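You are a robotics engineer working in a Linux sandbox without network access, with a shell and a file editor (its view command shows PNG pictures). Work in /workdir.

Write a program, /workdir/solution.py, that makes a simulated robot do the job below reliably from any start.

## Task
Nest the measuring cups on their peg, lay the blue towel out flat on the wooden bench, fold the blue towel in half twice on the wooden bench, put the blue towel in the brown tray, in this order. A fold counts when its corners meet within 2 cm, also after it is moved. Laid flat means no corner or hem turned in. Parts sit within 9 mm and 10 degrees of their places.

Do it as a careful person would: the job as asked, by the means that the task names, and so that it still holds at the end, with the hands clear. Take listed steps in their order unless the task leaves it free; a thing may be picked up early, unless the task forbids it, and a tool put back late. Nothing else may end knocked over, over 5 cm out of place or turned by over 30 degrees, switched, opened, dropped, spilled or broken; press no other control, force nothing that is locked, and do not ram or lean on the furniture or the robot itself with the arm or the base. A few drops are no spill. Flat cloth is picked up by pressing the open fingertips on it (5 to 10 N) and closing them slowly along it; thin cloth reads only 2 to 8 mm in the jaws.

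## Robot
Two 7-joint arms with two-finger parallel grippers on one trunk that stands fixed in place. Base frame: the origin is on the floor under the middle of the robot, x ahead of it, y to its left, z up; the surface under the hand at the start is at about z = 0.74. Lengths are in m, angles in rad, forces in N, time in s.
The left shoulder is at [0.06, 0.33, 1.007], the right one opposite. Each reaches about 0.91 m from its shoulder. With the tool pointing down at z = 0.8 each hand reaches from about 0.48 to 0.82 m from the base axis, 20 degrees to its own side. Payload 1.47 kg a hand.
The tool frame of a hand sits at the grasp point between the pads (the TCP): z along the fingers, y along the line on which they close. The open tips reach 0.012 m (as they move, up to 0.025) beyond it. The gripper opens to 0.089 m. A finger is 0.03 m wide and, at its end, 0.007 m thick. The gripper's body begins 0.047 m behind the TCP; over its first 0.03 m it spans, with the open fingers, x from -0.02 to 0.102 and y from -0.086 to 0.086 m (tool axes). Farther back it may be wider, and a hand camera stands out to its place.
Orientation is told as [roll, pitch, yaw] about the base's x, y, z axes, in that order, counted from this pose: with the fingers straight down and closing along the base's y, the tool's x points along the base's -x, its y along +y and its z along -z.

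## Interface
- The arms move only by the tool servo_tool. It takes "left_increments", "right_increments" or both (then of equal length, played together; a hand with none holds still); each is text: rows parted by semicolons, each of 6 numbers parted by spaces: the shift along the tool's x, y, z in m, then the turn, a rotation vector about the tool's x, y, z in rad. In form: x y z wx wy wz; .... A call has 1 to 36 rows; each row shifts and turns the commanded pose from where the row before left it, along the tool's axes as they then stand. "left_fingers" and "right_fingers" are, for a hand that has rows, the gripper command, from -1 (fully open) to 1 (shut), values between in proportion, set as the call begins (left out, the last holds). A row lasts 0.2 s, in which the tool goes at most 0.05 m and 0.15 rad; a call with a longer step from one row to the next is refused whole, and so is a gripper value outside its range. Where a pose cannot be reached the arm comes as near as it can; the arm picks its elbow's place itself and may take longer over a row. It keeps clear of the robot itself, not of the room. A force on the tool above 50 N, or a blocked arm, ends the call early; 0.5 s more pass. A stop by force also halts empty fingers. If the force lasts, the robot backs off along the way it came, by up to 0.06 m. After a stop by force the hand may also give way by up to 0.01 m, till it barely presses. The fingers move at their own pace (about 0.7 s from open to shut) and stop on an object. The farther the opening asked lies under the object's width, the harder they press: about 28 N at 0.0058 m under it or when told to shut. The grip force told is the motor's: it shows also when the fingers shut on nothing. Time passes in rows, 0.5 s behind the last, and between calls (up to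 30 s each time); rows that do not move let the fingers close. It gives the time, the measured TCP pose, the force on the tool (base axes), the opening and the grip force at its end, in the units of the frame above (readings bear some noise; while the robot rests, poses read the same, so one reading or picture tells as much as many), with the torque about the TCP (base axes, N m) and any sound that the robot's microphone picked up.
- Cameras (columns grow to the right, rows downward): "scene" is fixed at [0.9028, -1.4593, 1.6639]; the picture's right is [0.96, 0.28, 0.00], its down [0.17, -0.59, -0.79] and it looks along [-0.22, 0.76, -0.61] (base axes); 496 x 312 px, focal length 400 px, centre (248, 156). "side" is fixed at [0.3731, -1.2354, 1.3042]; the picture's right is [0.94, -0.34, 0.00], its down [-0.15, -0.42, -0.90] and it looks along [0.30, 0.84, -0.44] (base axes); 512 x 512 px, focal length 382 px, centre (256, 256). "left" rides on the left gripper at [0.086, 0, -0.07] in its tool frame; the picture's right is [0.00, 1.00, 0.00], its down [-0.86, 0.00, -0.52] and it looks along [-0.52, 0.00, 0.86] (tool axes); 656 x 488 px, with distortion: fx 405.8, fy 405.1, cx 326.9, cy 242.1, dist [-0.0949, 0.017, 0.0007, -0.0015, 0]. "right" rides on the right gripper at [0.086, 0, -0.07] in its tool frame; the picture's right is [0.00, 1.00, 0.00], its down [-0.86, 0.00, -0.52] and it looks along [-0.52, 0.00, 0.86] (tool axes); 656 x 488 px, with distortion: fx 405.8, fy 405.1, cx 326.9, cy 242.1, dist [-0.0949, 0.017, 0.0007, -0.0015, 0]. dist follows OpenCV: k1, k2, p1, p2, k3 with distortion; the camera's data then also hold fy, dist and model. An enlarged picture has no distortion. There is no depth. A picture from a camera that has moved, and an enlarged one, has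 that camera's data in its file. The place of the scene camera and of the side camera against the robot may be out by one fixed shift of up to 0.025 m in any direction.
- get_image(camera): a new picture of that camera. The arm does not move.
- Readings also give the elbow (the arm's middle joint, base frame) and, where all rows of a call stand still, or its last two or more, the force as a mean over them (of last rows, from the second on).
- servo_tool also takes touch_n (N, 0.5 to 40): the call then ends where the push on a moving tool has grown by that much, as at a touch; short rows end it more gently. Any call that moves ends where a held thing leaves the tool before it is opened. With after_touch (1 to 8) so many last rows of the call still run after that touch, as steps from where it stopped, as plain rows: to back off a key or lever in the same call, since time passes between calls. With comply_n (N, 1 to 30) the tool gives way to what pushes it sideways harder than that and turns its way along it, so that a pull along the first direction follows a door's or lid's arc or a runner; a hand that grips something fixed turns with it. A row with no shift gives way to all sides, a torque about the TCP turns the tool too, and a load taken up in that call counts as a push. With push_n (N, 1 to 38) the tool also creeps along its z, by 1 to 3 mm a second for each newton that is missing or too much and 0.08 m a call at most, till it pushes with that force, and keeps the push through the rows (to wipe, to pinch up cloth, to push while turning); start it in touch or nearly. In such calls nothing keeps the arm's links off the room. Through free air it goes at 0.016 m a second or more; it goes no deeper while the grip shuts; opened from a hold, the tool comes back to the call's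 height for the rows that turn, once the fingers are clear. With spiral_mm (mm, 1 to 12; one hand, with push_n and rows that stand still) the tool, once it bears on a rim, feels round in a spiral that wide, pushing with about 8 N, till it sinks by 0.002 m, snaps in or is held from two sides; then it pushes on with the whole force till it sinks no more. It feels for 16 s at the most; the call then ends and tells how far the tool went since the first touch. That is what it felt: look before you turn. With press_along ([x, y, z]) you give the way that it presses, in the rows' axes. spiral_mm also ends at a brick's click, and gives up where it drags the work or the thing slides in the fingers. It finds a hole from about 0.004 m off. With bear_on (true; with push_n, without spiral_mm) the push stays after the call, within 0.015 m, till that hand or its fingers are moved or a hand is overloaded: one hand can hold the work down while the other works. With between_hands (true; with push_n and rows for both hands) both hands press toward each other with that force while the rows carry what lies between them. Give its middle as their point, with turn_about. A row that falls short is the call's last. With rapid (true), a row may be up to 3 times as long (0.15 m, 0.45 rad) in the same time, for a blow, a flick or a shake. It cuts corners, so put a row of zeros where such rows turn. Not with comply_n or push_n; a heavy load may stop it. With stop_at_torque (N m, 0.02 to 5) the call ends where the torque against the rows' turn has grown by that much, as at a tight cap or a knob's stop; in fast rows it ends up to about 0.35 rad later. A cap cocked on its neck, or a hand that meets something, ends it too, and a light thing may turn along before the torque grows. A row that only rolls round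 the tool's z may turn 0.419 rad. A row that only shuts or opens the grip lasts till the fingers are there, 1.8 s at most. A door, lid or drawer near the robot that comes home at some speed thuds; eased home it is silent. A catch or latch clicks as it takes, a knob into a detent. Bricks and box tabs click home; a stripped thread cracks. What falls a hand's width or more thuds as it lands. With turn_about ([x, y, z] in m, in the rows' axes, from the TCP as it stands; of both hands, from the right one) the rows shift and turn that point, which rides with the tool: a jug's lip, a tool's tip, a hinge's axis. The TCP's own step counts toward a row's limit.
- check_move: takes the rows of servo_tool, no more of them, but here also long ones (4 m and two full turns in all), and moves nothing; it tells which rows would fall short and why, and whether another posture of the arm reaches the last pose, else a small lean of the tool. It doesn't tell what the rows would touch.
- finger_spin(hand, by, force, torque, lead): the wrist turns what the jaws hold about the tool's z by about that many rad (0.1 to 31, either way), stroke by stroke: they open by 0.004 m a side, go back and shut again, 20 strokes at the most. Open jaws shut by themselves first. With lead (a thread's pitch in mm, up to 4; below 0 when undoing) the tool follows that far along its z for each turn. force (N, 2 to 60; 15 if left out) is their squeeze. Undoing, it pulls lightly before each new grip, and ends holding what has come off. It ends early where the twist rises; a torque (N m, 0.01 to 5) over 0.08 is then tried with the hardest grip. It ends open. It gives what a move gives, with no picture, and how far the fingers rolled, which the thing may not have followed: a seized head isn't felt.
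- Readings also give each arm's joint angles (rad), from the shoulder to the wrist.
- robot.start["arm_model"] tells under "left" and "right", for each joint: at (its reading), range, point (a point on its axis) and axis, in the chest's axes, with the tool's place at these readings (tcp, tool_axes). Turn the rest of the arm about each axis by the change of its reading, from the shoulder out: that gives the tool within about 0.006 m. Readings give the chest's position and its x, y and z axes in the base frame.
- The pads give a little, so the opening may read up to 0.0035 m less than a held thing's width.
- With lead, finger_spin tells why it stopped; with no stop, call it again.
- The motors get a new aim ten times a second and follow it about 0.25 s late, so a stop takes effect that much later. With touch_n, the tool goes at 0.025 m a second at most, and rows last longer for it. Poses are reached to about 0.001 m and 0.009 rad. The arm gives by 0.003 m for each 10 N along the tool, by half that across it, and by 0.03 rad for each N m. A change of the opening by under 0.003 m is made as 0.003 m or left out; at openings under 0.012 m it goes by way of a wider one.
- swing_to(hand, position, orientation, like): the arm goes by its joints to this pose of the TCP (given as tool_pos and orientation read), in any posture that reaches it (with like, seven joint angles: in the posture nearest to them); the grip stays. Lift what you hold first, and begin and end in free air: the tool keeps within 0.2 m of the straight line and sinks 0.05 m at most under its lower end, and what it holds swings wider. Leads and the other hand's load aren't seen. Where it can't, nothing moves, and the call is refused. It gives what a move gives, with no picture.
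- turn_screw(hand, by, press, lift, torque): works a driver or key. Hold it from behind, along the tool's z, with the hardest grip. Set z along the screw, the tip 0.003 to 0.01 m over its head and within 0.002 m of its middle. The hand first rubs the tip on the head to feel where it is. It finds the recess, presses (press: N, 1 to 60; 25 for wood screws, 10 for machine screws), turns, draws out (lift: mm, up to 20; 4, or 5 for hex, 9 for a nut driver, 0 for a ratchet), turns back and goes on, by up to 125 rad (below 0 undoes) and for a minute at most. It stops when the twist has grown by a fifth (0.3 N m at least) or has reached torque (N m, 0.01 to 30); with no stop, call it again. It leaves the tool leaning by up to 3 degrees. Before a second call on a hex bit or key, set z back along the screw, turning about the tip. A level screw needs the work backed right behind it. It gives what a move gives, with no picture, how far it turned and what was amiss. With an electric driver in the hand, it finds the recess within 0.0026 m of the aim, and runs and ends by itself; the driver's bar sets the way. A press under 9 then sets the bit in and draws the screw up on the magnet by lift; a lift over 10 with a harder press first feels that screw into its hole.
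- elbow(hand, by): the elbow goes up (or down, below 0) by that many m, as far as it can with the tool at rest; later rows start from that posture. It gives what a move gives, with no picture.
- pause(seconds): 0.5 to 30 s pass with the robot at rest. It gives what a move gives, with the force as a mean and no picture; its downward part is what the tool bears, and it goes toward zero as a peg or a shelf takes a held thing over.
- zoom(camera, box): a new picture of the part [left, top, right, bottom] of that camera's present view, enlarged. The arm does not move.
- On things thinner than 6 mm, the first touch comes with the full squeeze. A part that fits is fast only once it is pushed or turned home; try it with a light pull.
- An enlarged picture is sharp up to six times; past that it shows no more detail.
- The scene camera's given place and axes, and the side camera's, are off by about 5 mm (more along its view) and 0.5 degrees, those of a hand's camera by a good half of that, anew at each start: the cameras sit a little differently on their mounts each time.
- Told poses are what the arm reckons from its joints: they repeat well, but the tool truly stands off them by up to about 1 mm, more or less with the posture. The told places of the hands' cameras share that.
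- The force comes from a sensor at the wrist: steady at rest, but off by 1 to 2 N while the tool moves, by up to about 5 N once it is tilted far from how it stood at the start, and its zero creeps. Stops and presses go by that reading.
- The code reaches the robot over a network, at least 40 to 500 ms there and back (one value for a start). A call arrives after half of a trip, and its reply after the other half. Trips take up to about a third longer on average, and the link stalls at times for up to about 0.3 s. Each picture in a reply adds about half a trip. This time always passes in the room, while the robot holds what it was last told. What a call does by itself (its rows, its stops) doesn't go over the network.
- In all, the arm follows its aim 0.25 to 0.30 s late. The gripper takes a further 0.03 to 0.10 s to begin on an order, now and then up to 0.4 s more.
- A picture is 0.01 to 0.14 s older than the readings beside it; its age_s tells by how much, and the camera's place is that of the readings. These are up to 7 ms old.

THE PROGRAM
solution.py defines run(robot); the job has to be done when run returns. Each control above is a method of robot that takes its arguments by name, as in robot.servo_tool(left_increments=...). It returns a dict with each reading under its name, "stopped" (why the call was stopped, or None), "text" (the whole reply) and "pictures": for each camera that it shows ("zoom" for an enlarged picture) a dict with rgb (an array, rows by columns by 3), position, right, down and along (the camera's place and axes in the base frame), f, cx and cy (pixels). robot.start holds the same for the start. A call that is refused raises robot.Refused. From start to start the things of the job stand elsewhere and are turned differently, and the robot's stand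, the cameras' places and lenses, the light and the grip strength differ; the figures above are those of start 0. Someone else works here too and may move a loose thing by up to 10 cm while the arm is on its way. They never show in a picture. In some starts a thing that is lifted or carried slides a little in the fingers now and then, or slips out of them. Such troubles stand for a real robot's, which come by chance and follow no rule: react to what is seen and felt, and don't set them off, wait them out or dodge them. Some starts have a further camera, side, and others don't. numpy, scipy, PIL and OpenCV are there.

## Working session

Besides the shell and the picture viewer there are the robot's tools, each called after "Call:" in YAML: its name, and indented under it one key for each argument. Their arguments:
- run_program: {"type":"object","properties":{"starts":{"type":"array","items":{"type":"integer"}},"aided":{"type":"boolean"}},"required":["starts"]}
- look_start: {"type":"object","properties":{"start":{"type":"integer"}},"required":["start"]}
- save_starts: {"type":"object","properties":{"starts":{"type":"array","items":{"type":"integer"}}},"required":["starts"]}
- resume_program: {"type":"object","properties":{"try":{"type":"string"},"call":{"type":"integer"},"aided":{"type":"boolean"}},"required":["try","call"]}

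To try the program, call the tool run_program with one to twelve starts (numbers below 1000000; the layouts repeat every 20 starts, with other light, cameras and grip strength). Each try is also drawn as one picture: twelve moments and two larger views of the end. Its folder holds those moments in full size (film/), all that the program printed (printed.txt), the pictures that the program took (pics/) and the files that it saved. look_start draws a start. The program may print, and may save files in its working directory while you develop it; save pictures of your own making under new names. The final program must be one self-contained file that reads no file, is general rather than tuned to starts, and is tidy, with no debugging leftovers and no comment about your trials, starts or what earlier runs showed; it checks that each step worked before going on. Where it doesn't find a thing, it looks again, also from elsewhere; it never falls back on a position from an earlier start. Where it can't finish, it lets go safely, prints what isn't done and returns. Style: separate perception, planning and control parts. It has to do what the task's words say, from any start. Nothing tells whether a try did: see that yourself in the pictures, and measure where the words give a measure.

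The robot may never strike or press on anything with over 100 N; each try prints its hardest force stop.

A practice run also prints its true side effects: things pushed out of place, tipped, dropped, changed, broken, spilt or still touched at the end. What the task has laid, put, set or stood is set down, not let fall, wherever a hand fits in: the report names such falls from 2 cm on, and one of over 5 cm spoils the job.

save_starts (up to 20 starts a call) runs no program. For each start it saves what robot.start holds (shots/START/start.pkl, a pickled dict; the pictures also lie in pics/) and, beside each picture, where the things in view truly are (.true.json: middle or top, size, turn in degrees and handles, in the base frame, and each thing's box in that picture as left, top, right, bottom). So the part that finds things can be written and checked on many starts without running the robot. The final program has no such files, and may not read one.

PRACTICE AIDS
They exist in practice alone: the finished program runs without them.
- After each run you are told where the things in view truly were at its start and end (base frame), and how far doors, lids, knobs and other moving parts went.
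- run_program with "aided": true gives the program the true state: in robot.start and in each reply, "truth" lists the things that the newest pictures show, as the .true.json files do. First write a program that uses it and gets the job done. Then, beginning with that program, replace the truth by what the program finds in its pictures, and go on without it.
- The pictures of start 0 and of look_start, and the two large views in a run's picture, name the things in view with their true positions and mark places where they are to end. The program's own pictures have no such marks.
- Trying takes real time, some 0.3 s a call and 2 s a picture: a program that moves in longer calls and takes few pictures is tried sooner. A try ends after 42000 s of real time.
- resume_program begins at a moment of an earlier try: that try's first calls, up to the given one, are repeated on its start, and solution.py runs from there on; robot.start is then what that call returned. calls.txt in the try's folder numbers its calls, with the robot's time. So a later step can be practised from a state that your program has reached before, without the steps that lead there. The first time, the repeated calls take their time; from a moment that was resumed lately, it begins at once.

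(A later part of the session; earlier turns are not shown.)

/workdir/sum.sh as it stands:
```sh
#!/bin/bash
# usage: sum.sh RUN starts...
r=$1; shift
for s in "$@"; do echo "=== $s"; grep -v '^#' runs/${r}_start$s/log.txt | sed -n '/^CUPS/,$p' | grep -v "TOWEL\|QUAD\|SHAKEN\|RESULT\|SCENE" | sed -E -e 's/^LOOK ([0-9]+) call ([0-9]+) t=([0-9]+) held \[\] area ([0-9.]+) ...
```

```bash
cd /workdir; ./sum.sh 038 20 23 24 26 28 29 30 31 33 35 38 39 | grep -v "^$" | sed -E 's/np.float64//g; s/ +(SHOT|PEEK|ERR).*//; s/CORNERS (\[\[.*\]\]) near \[[^]]*\]/C\1/; s/array//g; s/, /,/g' | cut -c1-200 | awk '/^===/{p=1} /fold1/{if(p)print; p=0} p'
```

```text
=== 20
CUPS True STYLE {'two': 1,'scoop': 0.22
L1 c90 t135 open 0.22  blind 0.96 f [-1,-1] lean [(0.0),(0.0)] P 0.0064/0.0032 [23.8,9.5] S0.267
L2 c107 t181 open 0.42  edge -0.24 f [1,1] lean [(0.0),(0.0)] P 0.0024/0.0028 [27.4,6.6] S0.335
L3 c126 t223 open 0.84  edge -0.23 f [-1,-1] lean [(0.0),(0.0)] P 0.0024/0.002 [27.8,28.2] S0.258
L4 c143 t258 open 0.73  edge -0.25 f [1,1] lean [(0.0),(0.0)] P 0.0024/0.002 [28.1,27.5] S0.262
L5 c160 t292 open 0.73  hem -0.86 f [1,1] lean [(0.0),(0.0)] P 0.002/0.0024 [27.3,27.9] S0.296
L6 c177 t328 open 0.81  smooth far [([117.,-12.]),([138., -5.])]
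L7 c186 t349 open 1.0   C[[-5,1,0],[4,3,0],[3,4,0],[15,24,0]]  smooth near [([-7.,-2.]),([-3., 3.])]
L8 c193 t363 open 1.0   C[[-2,1,0],[3,3,0],[0,4,0],[15,24,0]]  hem -0.69 f [-1,-1] lean [(0.15),(0.0)] P 0.0024/0.0024 [27.9,27.9] S0.295
L9 c208 t397 open 0.73  smooth far [([172.,  5.]),([170.,  6.])]
L10 c218 t421 open 1.0   C[[4,2,1],[1,3,9],[0,2,0],[8,13,12]]  smooth near [([-4.,-1.]),([-6., 1.])]
L11 c225 t435 open 1.0   C[[3,3,1],[2,4,9],[0,1,0],[5,9,9]]  fold1 P 0.0024/0.0032 [27.9,4.8]
=== 23
CUPS True STYLE {'two': 2,'scoop': 0.22
L1 c113 t200 open 0.33  blind 0.84 f [-1,-1] lean [(0.0),(0.0)] P 0.0027/0.0067 [9.4,22.4] S0.338
L2 c133 t248 open 0.43  blind 0.82 f [-1,-1] lean [(0.0),(0.0)] P 0.0036/0.0032 [28.4,4.4] S0.282
L3 c153 t287 open 0.35  blind 0.96 f [1,1] lean [(0.0),(0.0)] P 0.0027/0.0027 [4.4,5.7] S0.338
L4 c175 t338 open 0.47  edge 0.05 f [-1,-1] lean [(0.0),(0.0)] P 0.0115/0.0021 [27.7,28.5] S0.227
L5 c197 t386 open 0.4  edge -0.10 f [-1,-1] lean [(0.0),(0.0)] P 0.0027/0.0032 [5.8,8.5] S0.198
L6 c217 t432 open 0.42  edge -0.15 f [-1,-1] lean [(0.0),(0.0)] P 0.0023/0.0032 [28.0,27.9] S0.204
L7 c237 t472 open 0.45  hem -0.81 f [1,1] lean [(0.0),(0.0)] P 0.0027/0.0021 [3.8,27.4] S0.271
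L8 c256 t514 open 0.73  smooth far [([158., -7.]),([149.,-10.])]
L9 c266 t535 open 0.98   C[[5,7,0],[23,2,2],[1,1,0],[6,12,17]]  smooth near [([1.,7.]),([-11., -6.])]
L10 c275 t551 open 0.95   C[[11,-8,0],[-3,-9,-16],[6,1,0],[9,12,17]]  hem -0.92 f [-1,-1] lean [(0.0),(0.0)] P 0.0027/0.0027 [28.6,7.1] S0.296
L11 c295 t592 open 0.73  smooth far [([163., -6.]),([156., -1.])]
L12 c305 t615 open 0.99   C[[2,10,19],[8,10,18],[0,4,0],[1,1,0]]  smooth near [([-4., 1.]),([-6.,-1.])]
L13 c314 t632 open 0.98   C[[-1,-2,9],[7,8,17],[2,4,0],[-1,0,0]]  hem -0.55 f [-1,-1] lean [(0.0),(0.0)] P 0.0027/0.0027 [12.7,9.2] S0.296
L14 c332 t668 open 0.74  smooth far [([165.,-21.]),([152.,-11.])]
L15 c341 t692 open 1.0   C[[3,2,0],[15,3,0],[-2,3,0],[6,7,11]]  smooth near [([-4.,-0.]),([-6., 2.])]
L16 c348 t706 open 0.99   C[[6,0,0],[-6,-14,-12],[2,3,0],[8,6,11]]  fold1 P 0.0027/0.0 [11.8,21.7]
=== 24
CUPS True STYLE {'two': 1,'scoop': 0.22
L1 c90 t151 open 0.26  blind 0.85 f [-1,-1] lean [(0.0),(0.0)] P 0.0028/0.0039 [22.7,22.3] S0.315
L2 c109 t194 open 0.44  hem -0.84 f [1,1] lean [(0.0),(0.0)] P 0.0023/0.0044 [22.2,22.0] S0.242
L3 c126 t235 open 0.53  edge -0.24 f [1,1] lean [(0.0),(0.0)] P 0.0032/0.0023 [3.6,3.6] S0.257
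L4 c143 t273 open 0.63  hem -0.54 f [1,1] lean [(0.0),(0.0)] P 0.0021/0.0023 [21.6,22.0] S0.253
L5 c158 t310 open 0.79  smooth far [([146., 18.]),([145., 22.])]
L6 c167 t333 open 1.0   C[[0,3,0],[4,4,8],[4,5,0],[39,36,0]]  hem -0.91 f [1,1] lean [(0.0),(0.0)] P 0.0023/0.0 [22.0,0.1]
L7 c177 t357 open 0.95   C[[1,4,0],[7,19,0],[5,10,0],[42,34,0]]  hem -0.32 f [1,1] lean [(0.0),(0.0)] P 0.0028/0.0028 [22.3,3.8] S0.297
L8 c192 t393 open 0.81  smooth far [([141., 20.]),([145., 29.])]
L9 c199 t412 open 0.99   C[[-2,5,0],[19,20,25],[5,5,0],[40,34,0]]  hem -0.48 f [1,1] lean [(0.0),(0.0)] P 0.0032/0.0023 [4.5,21.8] S0.29
L10 c214 t448 open 0.81  smooth far [([139., 11.]),([137., 15.])]
L11 c221 t467 open 0.99   C[[0,2,0],[9,26,13],[5,4,0],[35,39,0]]  hem -0.91 f [1,1] lean [(0.0),(0.0)] P 0.0032/0.0021 [4.5,21.7] S0.295
L12 c236 t502 open 0.81  smooth far [([136.,  8.]),([136., 13.])]
L13 c243 t521 open 0.99   C[[-1,1,0],[10,32,15],[8,6,0],[32,39,0]]  hem -0.33 f [1,1] lean [(0.0),(0.15)] P 0.0028/0.0032 [22.1,2.8] S0.294
L14 c258 t556 open 0.81  smooth far [([135., 11.]),([136., 14.])]
L15 c265 t573 open 1.0   C[[-1,1,0],[10,36,13],[5,5,0],[34,39,0]]  hem -0.89 f [1,1] lean [(0.0),(0.0)] P 0.0039/0.0016 [22.4,21.6] S0.296
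L16 c283 t613 open 0.86  blind 0.58 f [1,1] lean [(0.0),(0.0)] P 0.0032/0.0023 [4.3,22.1] S0.255
L17 c302 t660 open 0.67  edge -0.15 f [1,1] lean [(0.0),(0.0)] P 0.0032/0.0028 [2.6,22.4] S0.256
L18 c319 t703 open 0.61  edge -0.11 f [1,1] lean [(0.0),(0.0)] P 0.0039/0.0103 [8.0,20.4] S0.169
L19 c336 t742 open 0.51  edge -0.09 f [1,1] lean [(0.0),(0.0)] P 0.0108/0.0016 [19.4,21.5] S0.167
L20 c353 t782 open 0.44  edge -0.05 f [1,1] lean [(0.0),(0.0)] P 0.0039/0.0028 [22.0,21.6] S0.256 
=== 26
CUPS True STYLE {'two': 1,'scoop': 0.22
L1 c92 t163 open 0.26  blind 0.94 f [-1,-1] lean [(0.0),(0.0)] P 0.0036/0.0072 [26.9,3.2] S0.336
L2 c109 t212 open 0.45  edge -0.01 f [1,1] lean [(0.0),(0.0)] P 0.0024/0.0024 [27.2,26.7] S0.188
L3 c126 t253 open 0.58  hem -0.84 f [1,1] lean [(0.0),(0.0)] P 0.0024/0.0024 [27.5,26.9] S0.295
L4 c141 t289 open 0.81  smooth far [([132.,  0.]),([134.,  1.])]
L5 c150 t312 open 1.0   C[[2,4,0],[1,7,10],[0,-2,0],[-1,1,0]]  smooth near [([-7.,-2.]),([-3., 2.])]
L6 c157 t328 open 1.0   C[[2,4,0],[0,7,10],[0,-2,0],[-1,0,0]]  fold1 P 0.0032/0.0024 [3.6,27.0]
=== 28
CUPS True STYLE {'two': 1,'scoop': 0.22
L1 c90 t154 open 0.3  blind 0.83 f [-1,-1] lean [(0.0),(0.0)] P 0.0044/0.0028 [23.1,23.0] S0.337
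L2 c107 t198 open 0.44  edge -0.08 f [1,1] lean [(0.0),(0.0)] P 0.0028/0.0028 [10.0,8.2] S0.252
L3 c124 t238 open 0.49  hem -0.85 f [1,1] lean [(0.0),(0.0)] P 0.0032/0.0024 [2.8,22.7] S0.292
L4 c139 t281 open 0.77  smooth far [([152.,  1.]),([152., -1.])]
L5 c146 t301 open 1.0   C[[5,6,0],[-1,12,13],[-2,-2,0],[3,-2,0]]  smooth near [([-7.,-2.]),([-3., 2.])]
L6 c153 t317 open 1.0   C[[2,7,0],[2,12,13],[-1,-1,0],[3,-3,0]]  fold1 P 0.0024/0.0024 [22.6,22.8]
=== 29
CUPS True STYLE {'two': 2,'scoop': 0.22
L1 c158 t274 open 0.29  blind 1.03 f [1,1] lean [(0.0),(0.0)] P 0.0032/0.0027 [4.1,3.1] S0.186
L2 c178 t324 open 0.58  edge -0.14 f [-1,-1] lean [(0.0),(0.0)] P 0.0036/0.0027 [28.0,3.6] S0.208
L3 c198 t372 open 0.65  hem -0.19 f [-1,-1] lean [(0.3),(0.0)] P 0.0024/0.0024 [8.1,3.6] S0.286
L4 c217 t418 open 0.8  smooth far [([139.,  1.]),([135., -1.])]
L5 c226 t443 open 1.0   C[[6,0,0],[-3,2,0],[-2,0,0],[6,3,1]]  smooth near [([-5.,-0.]),([-5., 0.])]
L6 c233 t459 open 1.0   C[[6,1,0],[-3,2,0],[-2,0,0],[5,3,1]]  fold1 P 0.0027/0.0027 [3.9,5.5]
=== 30
CUPS True STYLE {'two': 1,'scoop': 0.22
L1 c92 t198 open 0.26  blind 0.90 f [-1,-1] lean [(0.0),(0.0)] P 0.0052/0.0048 [14.8,19.7] S0.318
L2 c109 t242 open 0.43  edge -0.17 f [1,1] lean [(0.0),(0.0)] P 0.0104/0.0028 [16.6,5.7] S0.212
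L3 c126 t290 open 0.55  hem -0.93 f [1,1] lean [(0.0),(0.0)] P 0.0/0.0024 [14.1,3.7]
L4 c136 t319 open 0.54  hem -0.41 f [1,1] lean [(0.0),(0.0)] P 0.0024/0.0024 [19.8,19.5] S0.296
L5 c151 t358 open 0.8  smooth far [([131.,  1.]),([129., -1.])]
L6 c160 t382 open 1.0   C[[2,1,0],[4,4,0],[-1,0,0],[1,1,0]]  smooth near [([-6.,-0.]),([-4., 0.])]
L7 c167 t399 open 1.0   C[[1,2,0],[2,2,0],[1,3,0],[1,-2,0]]  fold1 P 0.0032/0.0032 [3.6,1.8]
=== 31
CUPS True STYLE {'two': 2,'scoop': 0.22
L1 c92 t171 open 0.27  blind 0.87 f [1,1] lean [(0.0),(0.0)] P 0.0028/0.0025 [5.3,8.6] S0.176
L2 c112 t221 open 0.53  hem -0.56 f [-1,-1] lean [(0.0),(0.0)] P 0.0028/0.002 [6.6,25.3] S0.294
L3 c130 t261 open 0.76  smooth far [([163., -8.]),([163., -9.])]
L4 c137 t280 open 1.0   C[[1,-1,1],[0,-3,0],[-1,2,0],[3,4,0]]  smooth near [([-6.,-1.]),([-4., 2.])]
L5 c144 t296 open 1.0   C[[1,-1,1],[0,-4,0],[0,3,0],[2,5,0]]  fold1 P 0.0028/0.0028 [4.9,10.1]
=== 33
CUPS True STYLE {'two': 2,'scoop': 0.22
L1 c90 t132 open 0.25  blind 0.77 f [-1,-1] lean [(0.0),(0.0)] P 0.0048/0.0036 [7.2,28.5] S0.303
L2 c110 t179 open 0.46  edge -0.16 f [1,1] lean [(0.0),(0.0)] P 0.0036/0.0032 [8.9,3.3] S0.179
L3 c130 t223 open 0.44  hem -0.84 f [1,1] lean [(0.0),(0.0)] P 0.0028/0.0024 [4.4,27.7] S0.274
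L4 c148 t261 open 0.76  smooth far [([131.,  1.]),([141.,  0.])]
L5 c157 t286 open 0.99   C[[1,3,0],[5,9,17],[1,3,1],[-1,2,3]]  smooth near [([-8.,-1.]),([-2., 0.])]
L6 c164 t300 open 1.0   C[[-2,3,0],[6,10,16],[1,3,1],[3,1,3]]  hem -0.98 f [-1,-1] lean [(0.0),(0.0)] P 0.0028/0.0028 [6.5,6.3] S0.296
L7 c182 t337 open 0.81  smooth far [([124., -2.]),([120., -1.])]
L8 c189 t354 open 1.0   C[[0,1,2],[2,2,0],[0,1,0],[0,1,0]]  smooth near [([-3.,-1.]),([-7., 1.])]
L9 c196 t368 open 1.0   C[[1,1,2],[0,2,0],[0,1,0],[0,2,0]]  fold1 P 0.0028/0.0032 [6.6,3.8]
=== 35
CUPS True STYLE {'two': 2,'scoop': 0.22
L1 c92 t138 open 0.28  blind 0.83 f [-1,-1] lean [(0.0),(0.0)] P 0.0041/0.0044 [6.6,21.0] S0.336
L2 c112 t186 open 0.42  edge -0.01 f [1,1] lean [(0.0),(0.0)] P 0.0048/0.0027 [3.2,4.6] S0.207
L3 c132 t225 open 0.48  hem -0.90 f [1,1] lean [(0.0),(0.0)] P 0.0031/0.002 [2.9,21.0] S0.296
L4 c150 t266 open 0.79  smooth far [([137., -5.]),([146., -8.])]
L5 c157 t284 open 1.0   C[[4,5,0],[-2,6,8],[-2,0,0],[2,1,2]]  smooth near [([-7.,-0.]),([-3., 0.])]
L6 c164 t299 open 1.0   C[[4,7,0],[-1,5,8],[-1,0,0],[1,1,2]]  fold1 P 0.0031/0.0031 [3.8,3.5]
=== 38
CUPS True STYLE {'two': 1,'scoop': 0.22
L1 c94 t146 open 0.29  blind 0.84 f [-1,-1] lean [(0.0),(0.0)] P 0.0037/0.0031 [24.4,8.8] S0.334
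L2 c111 t192 open 0.49  edge -0.14 f [1,1] lean [(0.0),(0.0)] P 0.0037/0.0024 [7.1,24.3] S0.273
L3 c128 t233 open 0.53  edge 0.07 f [-1,-1] lean [(0.0),(0.0)] P 0.0031/0.0031 [24.6,3.1] S0.151
L4 c147 t280 open 0.37  edge 0.34 f [1,1] lean [(0.0),(0.0)] P 0.0024/0.0024 [25.0,24.7] S0.255
L5 c164 t322 open 0.85  hem -0.58 f [1,1] lean [(0.0),(0.0)] P 0.002/0.0024 [25.2,24.7] S0.288
L6 c179 t354 open 0.75  smooth far [([159., 14.]),([161., 12.])]
L7 c186 t373 open 1.0   C[[0,3,0],[6,4,10],[1,0,1],[2,6,0]]  smooth near [([-6.,-1.]),([-4., 0.])]
L8 c193 t388 open 1.0   C[[0,2,0],[6,4,10],[0,1,1],[3,5,0]]  fold1 P 0.0031/0.0024 [3.1,24.4]
=== 39
CUPS True STYLE {'two': 2,'scoop': 0.22
L1 c92 t159 open 0.26  blind 0.79 f [-1,-1] lean [(0.0),(0.0)] P 0.0041/0.0124 [27.6,23.8] S0.309
L2 c114 t210 open 0.43  edge -0.06 f [1,1] lean [(0.0),(0.0)] P 0.0036/0.0027 [8.1,8.3] S0.253
L3 c136 t256 open 0.57  edge 0.15 f [1,1] lean [(0.0),(0.0)] P 0.002/0.0027 [5.9,7.0] S0.267
L4 c156 t306 open 0.91   C[[5,10,0],[15,20,28],[4,3,2],[-10,24,0]]  hem -0.89 f [1,1] lean [(0.0),(0.0)] P 0.0027/0.0027 [10.7,6.7] S0.297
L5 c174 t348 open 0.74  smooth far [([166., 19.]),([168., 20.])]
L6 c183 t372 open 1.0   C[[1,5,0],[6,8,18],[2,-2,1],[0,5,0]]  smooth near [([-6.,-3.]),([-4., 2.])]
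L7 c192 t391 open 1.0   C[[1,3,0],[6,7,18],[2,0,1],[-2,5,0]]  fold1 P 0.0027/0.0027 [9.5,3.1]
```

```bash
cd /workdir && wc -l src/* && cat src/44_plan_towel*
```

```text
   131 src/00_head.py
   248 src/20_vision.py
   242 src/30_cups.py
   104 src/35_bench.py
   191 src/37_towel.py
   138 src/40_plan.py
   173 src/42_plan_cups.py
   301 src/44_plan_towel.py
   150 src/50_control.py
   244 src/60_cupjob.py
   296 src/70_toweljob.py
    14 src/90_run.py
  2232 total


# ----------------------------------------------------------------------------
# Planning: the towel
# ----------------------------------------------------------------------------
STYLE = dict(two=1)  # DBG
PINCH = 0.046  # the jaws gather so much cloth
FLAP = 0.022  # and so much is left beyond them at an edge
INSET = 0.02  # the jaws' middle lies so far from the cloth's edge at their side
HANG = 0.52  # the height from which the towel hangs clear of the bench
STAND_FRONT = 0.16  # between the robot's stand and the bench is a gap, into which cloth can hang
SHUT_TIPS = np.array([0.0, 0.0, tip_reach(0.0)])


class Scene:
    """What stands around the towel, and the free lane between the tray and the cups."""

    def __init__(self, edge, tray, board, cups):
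        self.edge, self.tray, self.board, self.cups = edge, tray, board, cups
        self.parts = [part for cup in cups for part in cup.parts()]
        beside = np.concatenate([board.border()] + [(part[:, None] + circle(0.015, 0.0, count=4)).reshape(-1, 3)[::3, :2]
                                                    for part in self.parts])
        self.obstacles = np.r_[tray.border(), beside]
        self.lane = (tray.corners()[:, 1].max() + beside[:, 1].min()) / 2
        self.bed = self.place(Rectangle((edge + 0.04 + TOWEL_LENGTH / 2, self.lane + 0.04), 0.0,
                                        (TOWEL_LENGTH + 0.04, TOWEL_WIDTH)), np.linspace(-0.1, 0.1, 9))
        self.over_gap = self.in_lane(max(-0.05, STAND_FRONT + 0.018 - edge))

    def in_lane(self, distance):
        """The point of the bed's middle line that lies so far from the bench's edge."""
        return self.bed.at([(self.edge - self.bed.middle[0]) / self.bed.axes[0, 0] + distance, 0.0])

    def may_be_cloth(self, xy):
        return (xy[..., 0] > self.edge) & (self.board.gap(xy) > 0.004)

    def floor(self, xy):
        """The height over the bench of what bears the cloth at this point."""
        return TRAY_FLOOR * (self.tray.gap(xy) < 0) + BOARD_THICK * (self.board.gap(xy) < 0)

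    def room(self, points):
        """The least gap between these points and the tray's rim, the board and the cups."""
        rim = np.maximum(np.abs(self.tray.gap(points) + 0.003) - 0.006, points[:, 2] - BENCH_Z - TRAY_HEIGHT)
        board = np.maximum(self.board.gap(points), points[:, 2] - BENCH_Z - BOARD_THICK)
        return min(gaps.min() for gaps in [rim, board] + [cup_gap(cup, points) - 0.01 for cup in self.cups])

    def place(self, wish, angles):
        """The rectangle to the left or right of the wished one, at one of these headings, that has room around it."""
        def cost(place):
            room = place.gap(self.obstacles).min()
            return (8 * max(0.035 - room, 0) + 20 * max(0.012 - room, 0)
                    + 0.2 * (abs(place.middle[1] - wish.middle[1]) + abs(place.angle - wish.angle)))

        return min((Rectangle(wish.middle + [0.0, shift], angle, wish.size)
                    for shift, angle in product(np.arange(-0.15, 0.15, 0.005), angles)), key=cost)


def overhead(model, target, distance):
    """A viewpoint over a point of the bench from which the picture runs along the lane."""
    across = np.array([0.0, -model.side])
    for lean in np.arange(0.0, 0.9, 0.1):
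        axes = tool_axes(heading(-across), 0.37 * across + lean * direction(model.azimuth(target)))
        pose = viewpoint(axes, at_height(target, BENCH_Z), distance * (1 - 0.15 * lean))
        if model.strain(pose) < 0.95:
            break
    return pose


def tips_pose(xy, height, camera, lean=(0.0, 0.0), opening=0.0):
    """The pose with the middle of the fingertips so high over a point of the bench and the camera to that side."""
    axes = tool_axes(heading(-np.asarray(camera)), lean)
    return Pose(at_height(xy, BENCH_Z + height) - tip_reach(opening) * axes[:, 2], axes)


def holding_pose(model, xy, height, camera, lean=np.zeros(2)):
    """The like pose of shut fingertips, which leans in or out from the wished lean as reach demands."""
    outward = direction(model.azimuth(xy))
    near = np.linalg.norm(xy - 0.25 * lean - model.shoulder[:2]) < 0.32 and height < 0.26
    for more in np.linspace(0.0, -0.6, 13) if near else np.linspace(0.0, 1.0, 21):
        pose = tips_pose(xy, height, camera, lean + more * outward)
        if model.strain(pose, wrist=False) < 0.96:
            break
    return pose


class ClothHold:
    """A spot at which the cloth is gathered into a ridge that runs on along, toward the other hand.

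    The cloth lies inward of the ridge. At a corner, depth is the length of the corner's other edge.
    """

    def __init__(self, spot, along, inward, depth=0.0):
        self.spot, self.along, self.inward, self.depth = spot, along, inward, depth

    def pads(self):
        """Points under both fingertips."""
        return self.spot + box((-0.008, 0.008), (-0.025, 0.025), (0,))[:, :2] @ [self.along, self.inward]


class Pinch:
    """A hand's grip on a hold, with its camera along the ridge (side 1) or against it (-1)."""

    def __init__(self, hand, hold, side, opening=PINCH, lean=np.zeros(2), height=0.0):
        self.hand, self.hold, self.side, self.opening, self.lean = hand, hold, side, opening, np.linalg.norm(lean)
        self.pose = tips_pose(hold.spot, height + 0.015 * self.lean, side * hold.along, lean, opening)

    def carried(self, model, xy, height, along, lean=np.zeros(2)):
        """The hand's pose when it holds the cloth there, with the ridge at this heading."""
        return holding_pose(model, np.asarray(xy), height, self.side * direction(along), lean)

    def face(self):
        """1 if the cloth must trail away from the robot to lie with the same face up as it was pinched, else -1."""
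        return SIDE[self.hand] * np.sign(self.hold.inward @ normal(self.hold.along))


def corner_hold(place, along, inward, depth):
    return ClothHold(place + (FLAP + PINCH / 2) * inward + INSET * along, along, inward, depth)


def edge_holds(run, sense, farthest):
    """Holds on a traced outline, each with its drawback: the longer and straighter the way to it, the better."""
    for distance in np.arange(farthest, 0.17, -0.03):
        end = np.argmax(np.linalg.norm(run[:-8] - run[0], axis=1) > distance)
        if end:
            bend = np.abs((run[:end + 8] - run[0]) @ normal(unit(run[end] - run[0]))).max()
            along = unit(run[end - 12] - run[end + 7])
            inward = -sense * normal(along)
            yield 12 * max(bend - 0.008, 0.0) - distance, ClothHold(run[end] + (FLAP + PINCH / 2) * inward, along, inward)


def hold_pairs(towel):
    """The pairs of holds by which the towel may be spread, each with its drawback, the most promising first.

    Two corners of a hem lay it flat. A corner and a spot on one of its edges bring the other edge to light.
    """
    hems = Quad(towel).hems() if towel.area > 0.85 * TOWEL_LENGTH * TOWEL_WIDTH else []
    pairs = [(8 * sum(corner.gap for corner in pair) - 1.0,
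              [corner_hold(corner.place, corner.along, corner.inward, TOWEL_LENGTH) for corner in pair])
             for pair in hems + list(hem_pairs(towel.corners))]
    for corner in towel.corners:
        for run, sense in towel.traces(corner.place):
            on_hem = (run[20] - run[0]) @ (corner.along - corner.inward) > 0
            first = (corner_hold(corner.place, corner.along, corner.inward, TOWEL_LENGTH) if on_hem else
                     corner_hold(corner.place, corner.inward, corner.along, TOWEL_WIDTH))
            pairs += [(drawback + 0.35 * on_hem + 8 * corner.gap, [first, second])
                      for drawback, second in edge_holds(run, sense, 0.3 if on_hem else 0.27)]
    for rank, (point, _) in enumerate(towel.tips[:5]):
        for run, sense in towel.traces(point):
            along = unit(run[25] - run[0])
            first = ClothHold(point + 0.025 * along + 0.035 * sense * normal(along), along, sense * normal(along))
            pairs += [(drawback + 0.8 + 0.05 * rank, [first, second]) for drawback, second in edge_holds(run, sense, 0.3)]
    off_cloth = [sum(1 - towel.covers(hold.pads()).mean() for hold in pair) for _, pair in pairs]
    return sorted(((drawback + 1.5 * off, pair) for (drawback, pair), off in zip(pairs, off_cloth)), key=lambda entry: entry[0])


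def pinches(model, hand, scene, hold):
    """The ways in which a hand can take a hold, the easiest first."""
    outward, options = hold.along * np.sign(hold.along @ direction(model.azimuth(hold.spot))), []
    for side in (1, -1):
        for lean in (0.0, 0.07, 0.15, -0.15, 0.3, -0.3):
            pinch = Pinch(hand, hold, side, PINCH, lean * outward, scene.floor(hold.spot))
            strain = model.strain(pinch.pose)
            if strain < 0.99:
                tips = pinch.pose.apply([[0, 0.03, 0], [0, -0.03, 0]])
                points = pinch.pose.moved(0.004 * UP).apply(hand_points(PINCH))
                if scene.room(points) > 0.002 and tips[:, 0].min() > scene.edge - 0.005:
                    options.append((max(strain, 0.6) + 2 * abs(lean), pinch))
                break
    return [pinch for _, pinch in sorted(options, key=lambda option: option[0])]


def station(models, pair, xy, height, span, across, lean=np.zeros(2)):
    """Poses for two hands that hold an edge straight across a point, the left hand at that heading from it."""
    return {pinch.hand: pinch.carried(models[pinch.hand], xy + SIDE[pinch.hand] * span / 2 * direction(across), height,
                                      heading(-SIDE[pinch.hand] * direction(across)), lean) for pinch in pair}


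def trails_away(pair):
    """1 if the cloth is to trail from the hands away from the robot, -1 if toward it."""
    return 1 if is_hem(pair) or sum(pinch.face() * (1 + pinch.hold.depth) for pinch in pair) > 0 else -1


def is_hem(pair):
    return all(pinch.hold.depth for pinch in pair)


def plan_bed(scene, pair, span):
    """Where the cloth is laid; if one corner is held, so that both hands reach the edge which comes to light."""
    if is_hem(pair):
        return Rectangle(scene.bed.middle, scene.bed.angle, (TOWEL_LENGTH, TOWEL_WIDTH))
    angle = float(np.clip(3 * scene.lane - 0.05, -0.45, -0.15)) * (pair[1].hold.depth > 0)
    depth = min(max([TOWEL_WIDTH] + [pinch.hold.depth for pinch in pair]), 0.38)
    return scene.place(Rectangle((0.335 + 0.45 * depth, scene.lane), angle, (depth, span + 0.1)), [angle])


def plan_hoist(models, scene, pair):
    """Poses by which two pinches are lifted and brought across the lane with no twist in the edge; None if too tight."""
    left, right = (pinch.hold.spot for pinch in pair)
    middle, span, across = (left + right) / 2, np.linalg.norm(left - right), heading(left - right)
    goal = np.array([0.55 if trails_away(pair) > 0 else 0.38, scene.bed.middle[1]])
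    swing = wrap(heading(scene.bed.axes[1]) - across)
    stations, wrists = [{pinch.hand: pinch.pose for pinch in pair}], []
    for share, rise in ((0.0, 0.22), (0.3, 0.45), (0.65, 0.75), (1.0, 1.0)):
        line = direction(across + share * swing) * (span - share * max(span - 0.26, 0.0))
        stations.append({})
        for pinch in pair:
            side, along = SIDE[pinch.hand], heading(pinch.hold.along)
            along += share * (swing + wrap(heading(side * (right - left)) - along))
            stations[-1][pinch.hand] = pinch.carried(models[pinch.hand], middle + share * (goal - middle) + side * line / 2,
                                                     rise * HANG, along)
    for poses in stations:
        if clearance(models, poses) < 0.012 or max(models[hand].strain(poses[hand]) for hand in HANDS) > 1.0:
            return None
        wrists.append([models[hand].posture(poses[hand])[6] for hand in HANDS])
    return stations[1:] if np.abs(np.diff(wrists, axis=0)).max() < np.pi else None


def plan_pair(models, scene, holds):
    """Pinches for the left and the right hand on two holds and the poses by which they lift them; or None."""
    for left, right in sorted((holds, holds[::-1]), key=lambda pair: pair[1].spot[1] - pair[0].spot[1]):
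        if left.spot[1] > right.spot[1] - 0.08:
            for pair in product(pinches(models["left"], "left", scene, left), pinches(models["right"], "right", scene, right)):
                lift = plan_hoist(models, scene, pair)
                if lift:
                    return pair, lift
    return None


def plan_spread(models, scene, towel, missed, turn_over):
    """The best plan for a pair of holds, or None. Pinches that lean or lie where others have missed are less sure.

    A hem on the near side is preferred, unless the towel is to be turned over.
    """
    best, least = None, np.inf
    for drawback, holds in hold_pairs(towel)[:30]:
        drawback += 0.5 * sum(np.linalg.norm(hold.spot - spot) < 0.025 for hold in holds for spot in missed)
        plan = drawback < least and plan_pair(models, scene, holds)
        if plan:
            far = sum(pinch.face() for pinch in plan[0]) < 0
            cost = drawback + sum(pinch.lean for pinch in plan[0]) + 0.4 * (is_hem(plan[0]) and far != turn_over)
            if cost < least:
                best, least = plan, cost
    if best: best[0][0].cost = least  # DBG
    return best


def plan_laying(models, pair, span, bed, start, end, lean=np.zeros(2)):
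    """Poses by which hanging cloth is laid down in a bed; it first touches at a flat slant."""
    drop, across = bed.size[0] - FLAP - PINCH / 2, heading(bed.axes[1])
    for start in np.linspace(start, bed.middle, 12):
        stations = [station(models, pair, start + along * (end - start), height, span, across, along ** 3 * lean)
                    for along, height in ((0.0, HANG - 0.03), (0.06, drop), (0.3, 0.8 * drop), (0.7, 0.35 * drop), (1.0, 0.03))]
        if all(models[hand].strain(poses[hand], wrist=False) < 1.0 for poses in stations[:3] for hand in HANDS):
            break
    return stations


def plan_smoothing(models, scene, towel, far):
    """For each hand, the pose in which it presses its corner of the far or the near hem, and how it draws it from there.

    The far hem is drawn till the whole towel is on the bench; the near one is only set square.
    """
    quad = Quad(towel)
    way = unit(quad.middles[3] - quad.middles[1])
    hem, outward = (quad.middles[3], way) if far else (quad.middles[1], -way)
    pull = scene.edge + 0.04 + TOWEL_LENGTH - hem[0] if far else 0.005
    moves = {}
    for hand, k in zip(HANDS, (0, 3) if far else (1, 2)):
        aside = SIDE[hand] * normal(way)
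        spot = quad.corners[k] - (0.01 + max(quad.gaps[k] - 0.018, 0.0)) * (outward + 1.2 * aside)
        shift = hem + pull * outward + min(TOWEL_WIDTH, quad.sides[1 + 2 * far] + 0.04) / 2 * aside - quad.corners[k]
        end = holding_pose(models[hand], spot + shift, 0.0, -aside)
        moves[hand] = (end.moved(at_height(-shift, 0.0)), at_height(outward + 0.6 * aside, 0.0), at_height(shift, 0.0))
    return moves


def plan_trail(scene):
    """Points and heights along which one hand draws the hanging towel out in the lane."""
    return [(np.array([x, scene.lane]), height) for x, height in ((0.3, 0.56), (0.33, 0.5), (0.48, 0.36), (0.72, 0.05))]


def plan_doubling(models, scene, pair, span, drop, end):
    """Poses by which doubled cloth is let down into the gap and drawn over the bench's edge, which wipes its ends flat."""
    way, square = scene.bed.axes[0], np.pi / 2
    return [station(models, pair, point, height, span, across, -lean * way) for point, height, across, lean in (
        (scene.over_gap, drop + 0.04, square, 0.45), (scene.over_gap, 0.05, square, 0.45),
        (scene.in_lane(0.05), 0.04, square, 0.4), (scene.in_lane(end - 0.03), 0.03, square + scene.bed.angle, 0.35),
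        (scene.in_lane(end), 0.014, square + scene.bed.angle, 0.35))]


def plan_drag(spot, way, tray):
    """Points, heights and headings by which the folded towel is turned and drawn, fold first, over the rim into the tray."""
    into, pivot = -tray.axes[1], spot - 0.12 * way
    path = [(pivot + 0.12 * direction(angle), 0.035, angle)
            for angle in heading(way) + np.linspace(0.0, wrap(heading(into) - heading(way)), 7)[1:]]
    start, end = path[-1][0], tray.middle + (TOWEL_WIDTH / 4 - 0.02) * into
    lead, t = np.linalg.norm(end - start) / 3 * into, np.linspace(0, 1, 11)[1:, None]
    points = np.hstack([(1 - t) ** 3, 3 * t * (1 - t) ** 2, 3 * t * t * (1 - t), t ** 3]) @ [start, start + 0.3 * lead, end - 1.6 * lead, end]
    path += [(point, 0.0, heading(into)) for point in points]
    past_rim = [tray.size[1] / 2 - tray.local(point)[1] for point, _, _ in path]
    heights = np.interp(past_rim, (-0.14, -0.06, 0.03, 0.12, past_rim[-1]), (0.035, 0.085, 0.085, 0.045, 0.024))
    return [(point, height, angle) for (point, _, angle), height in zip(path, heights)]
```

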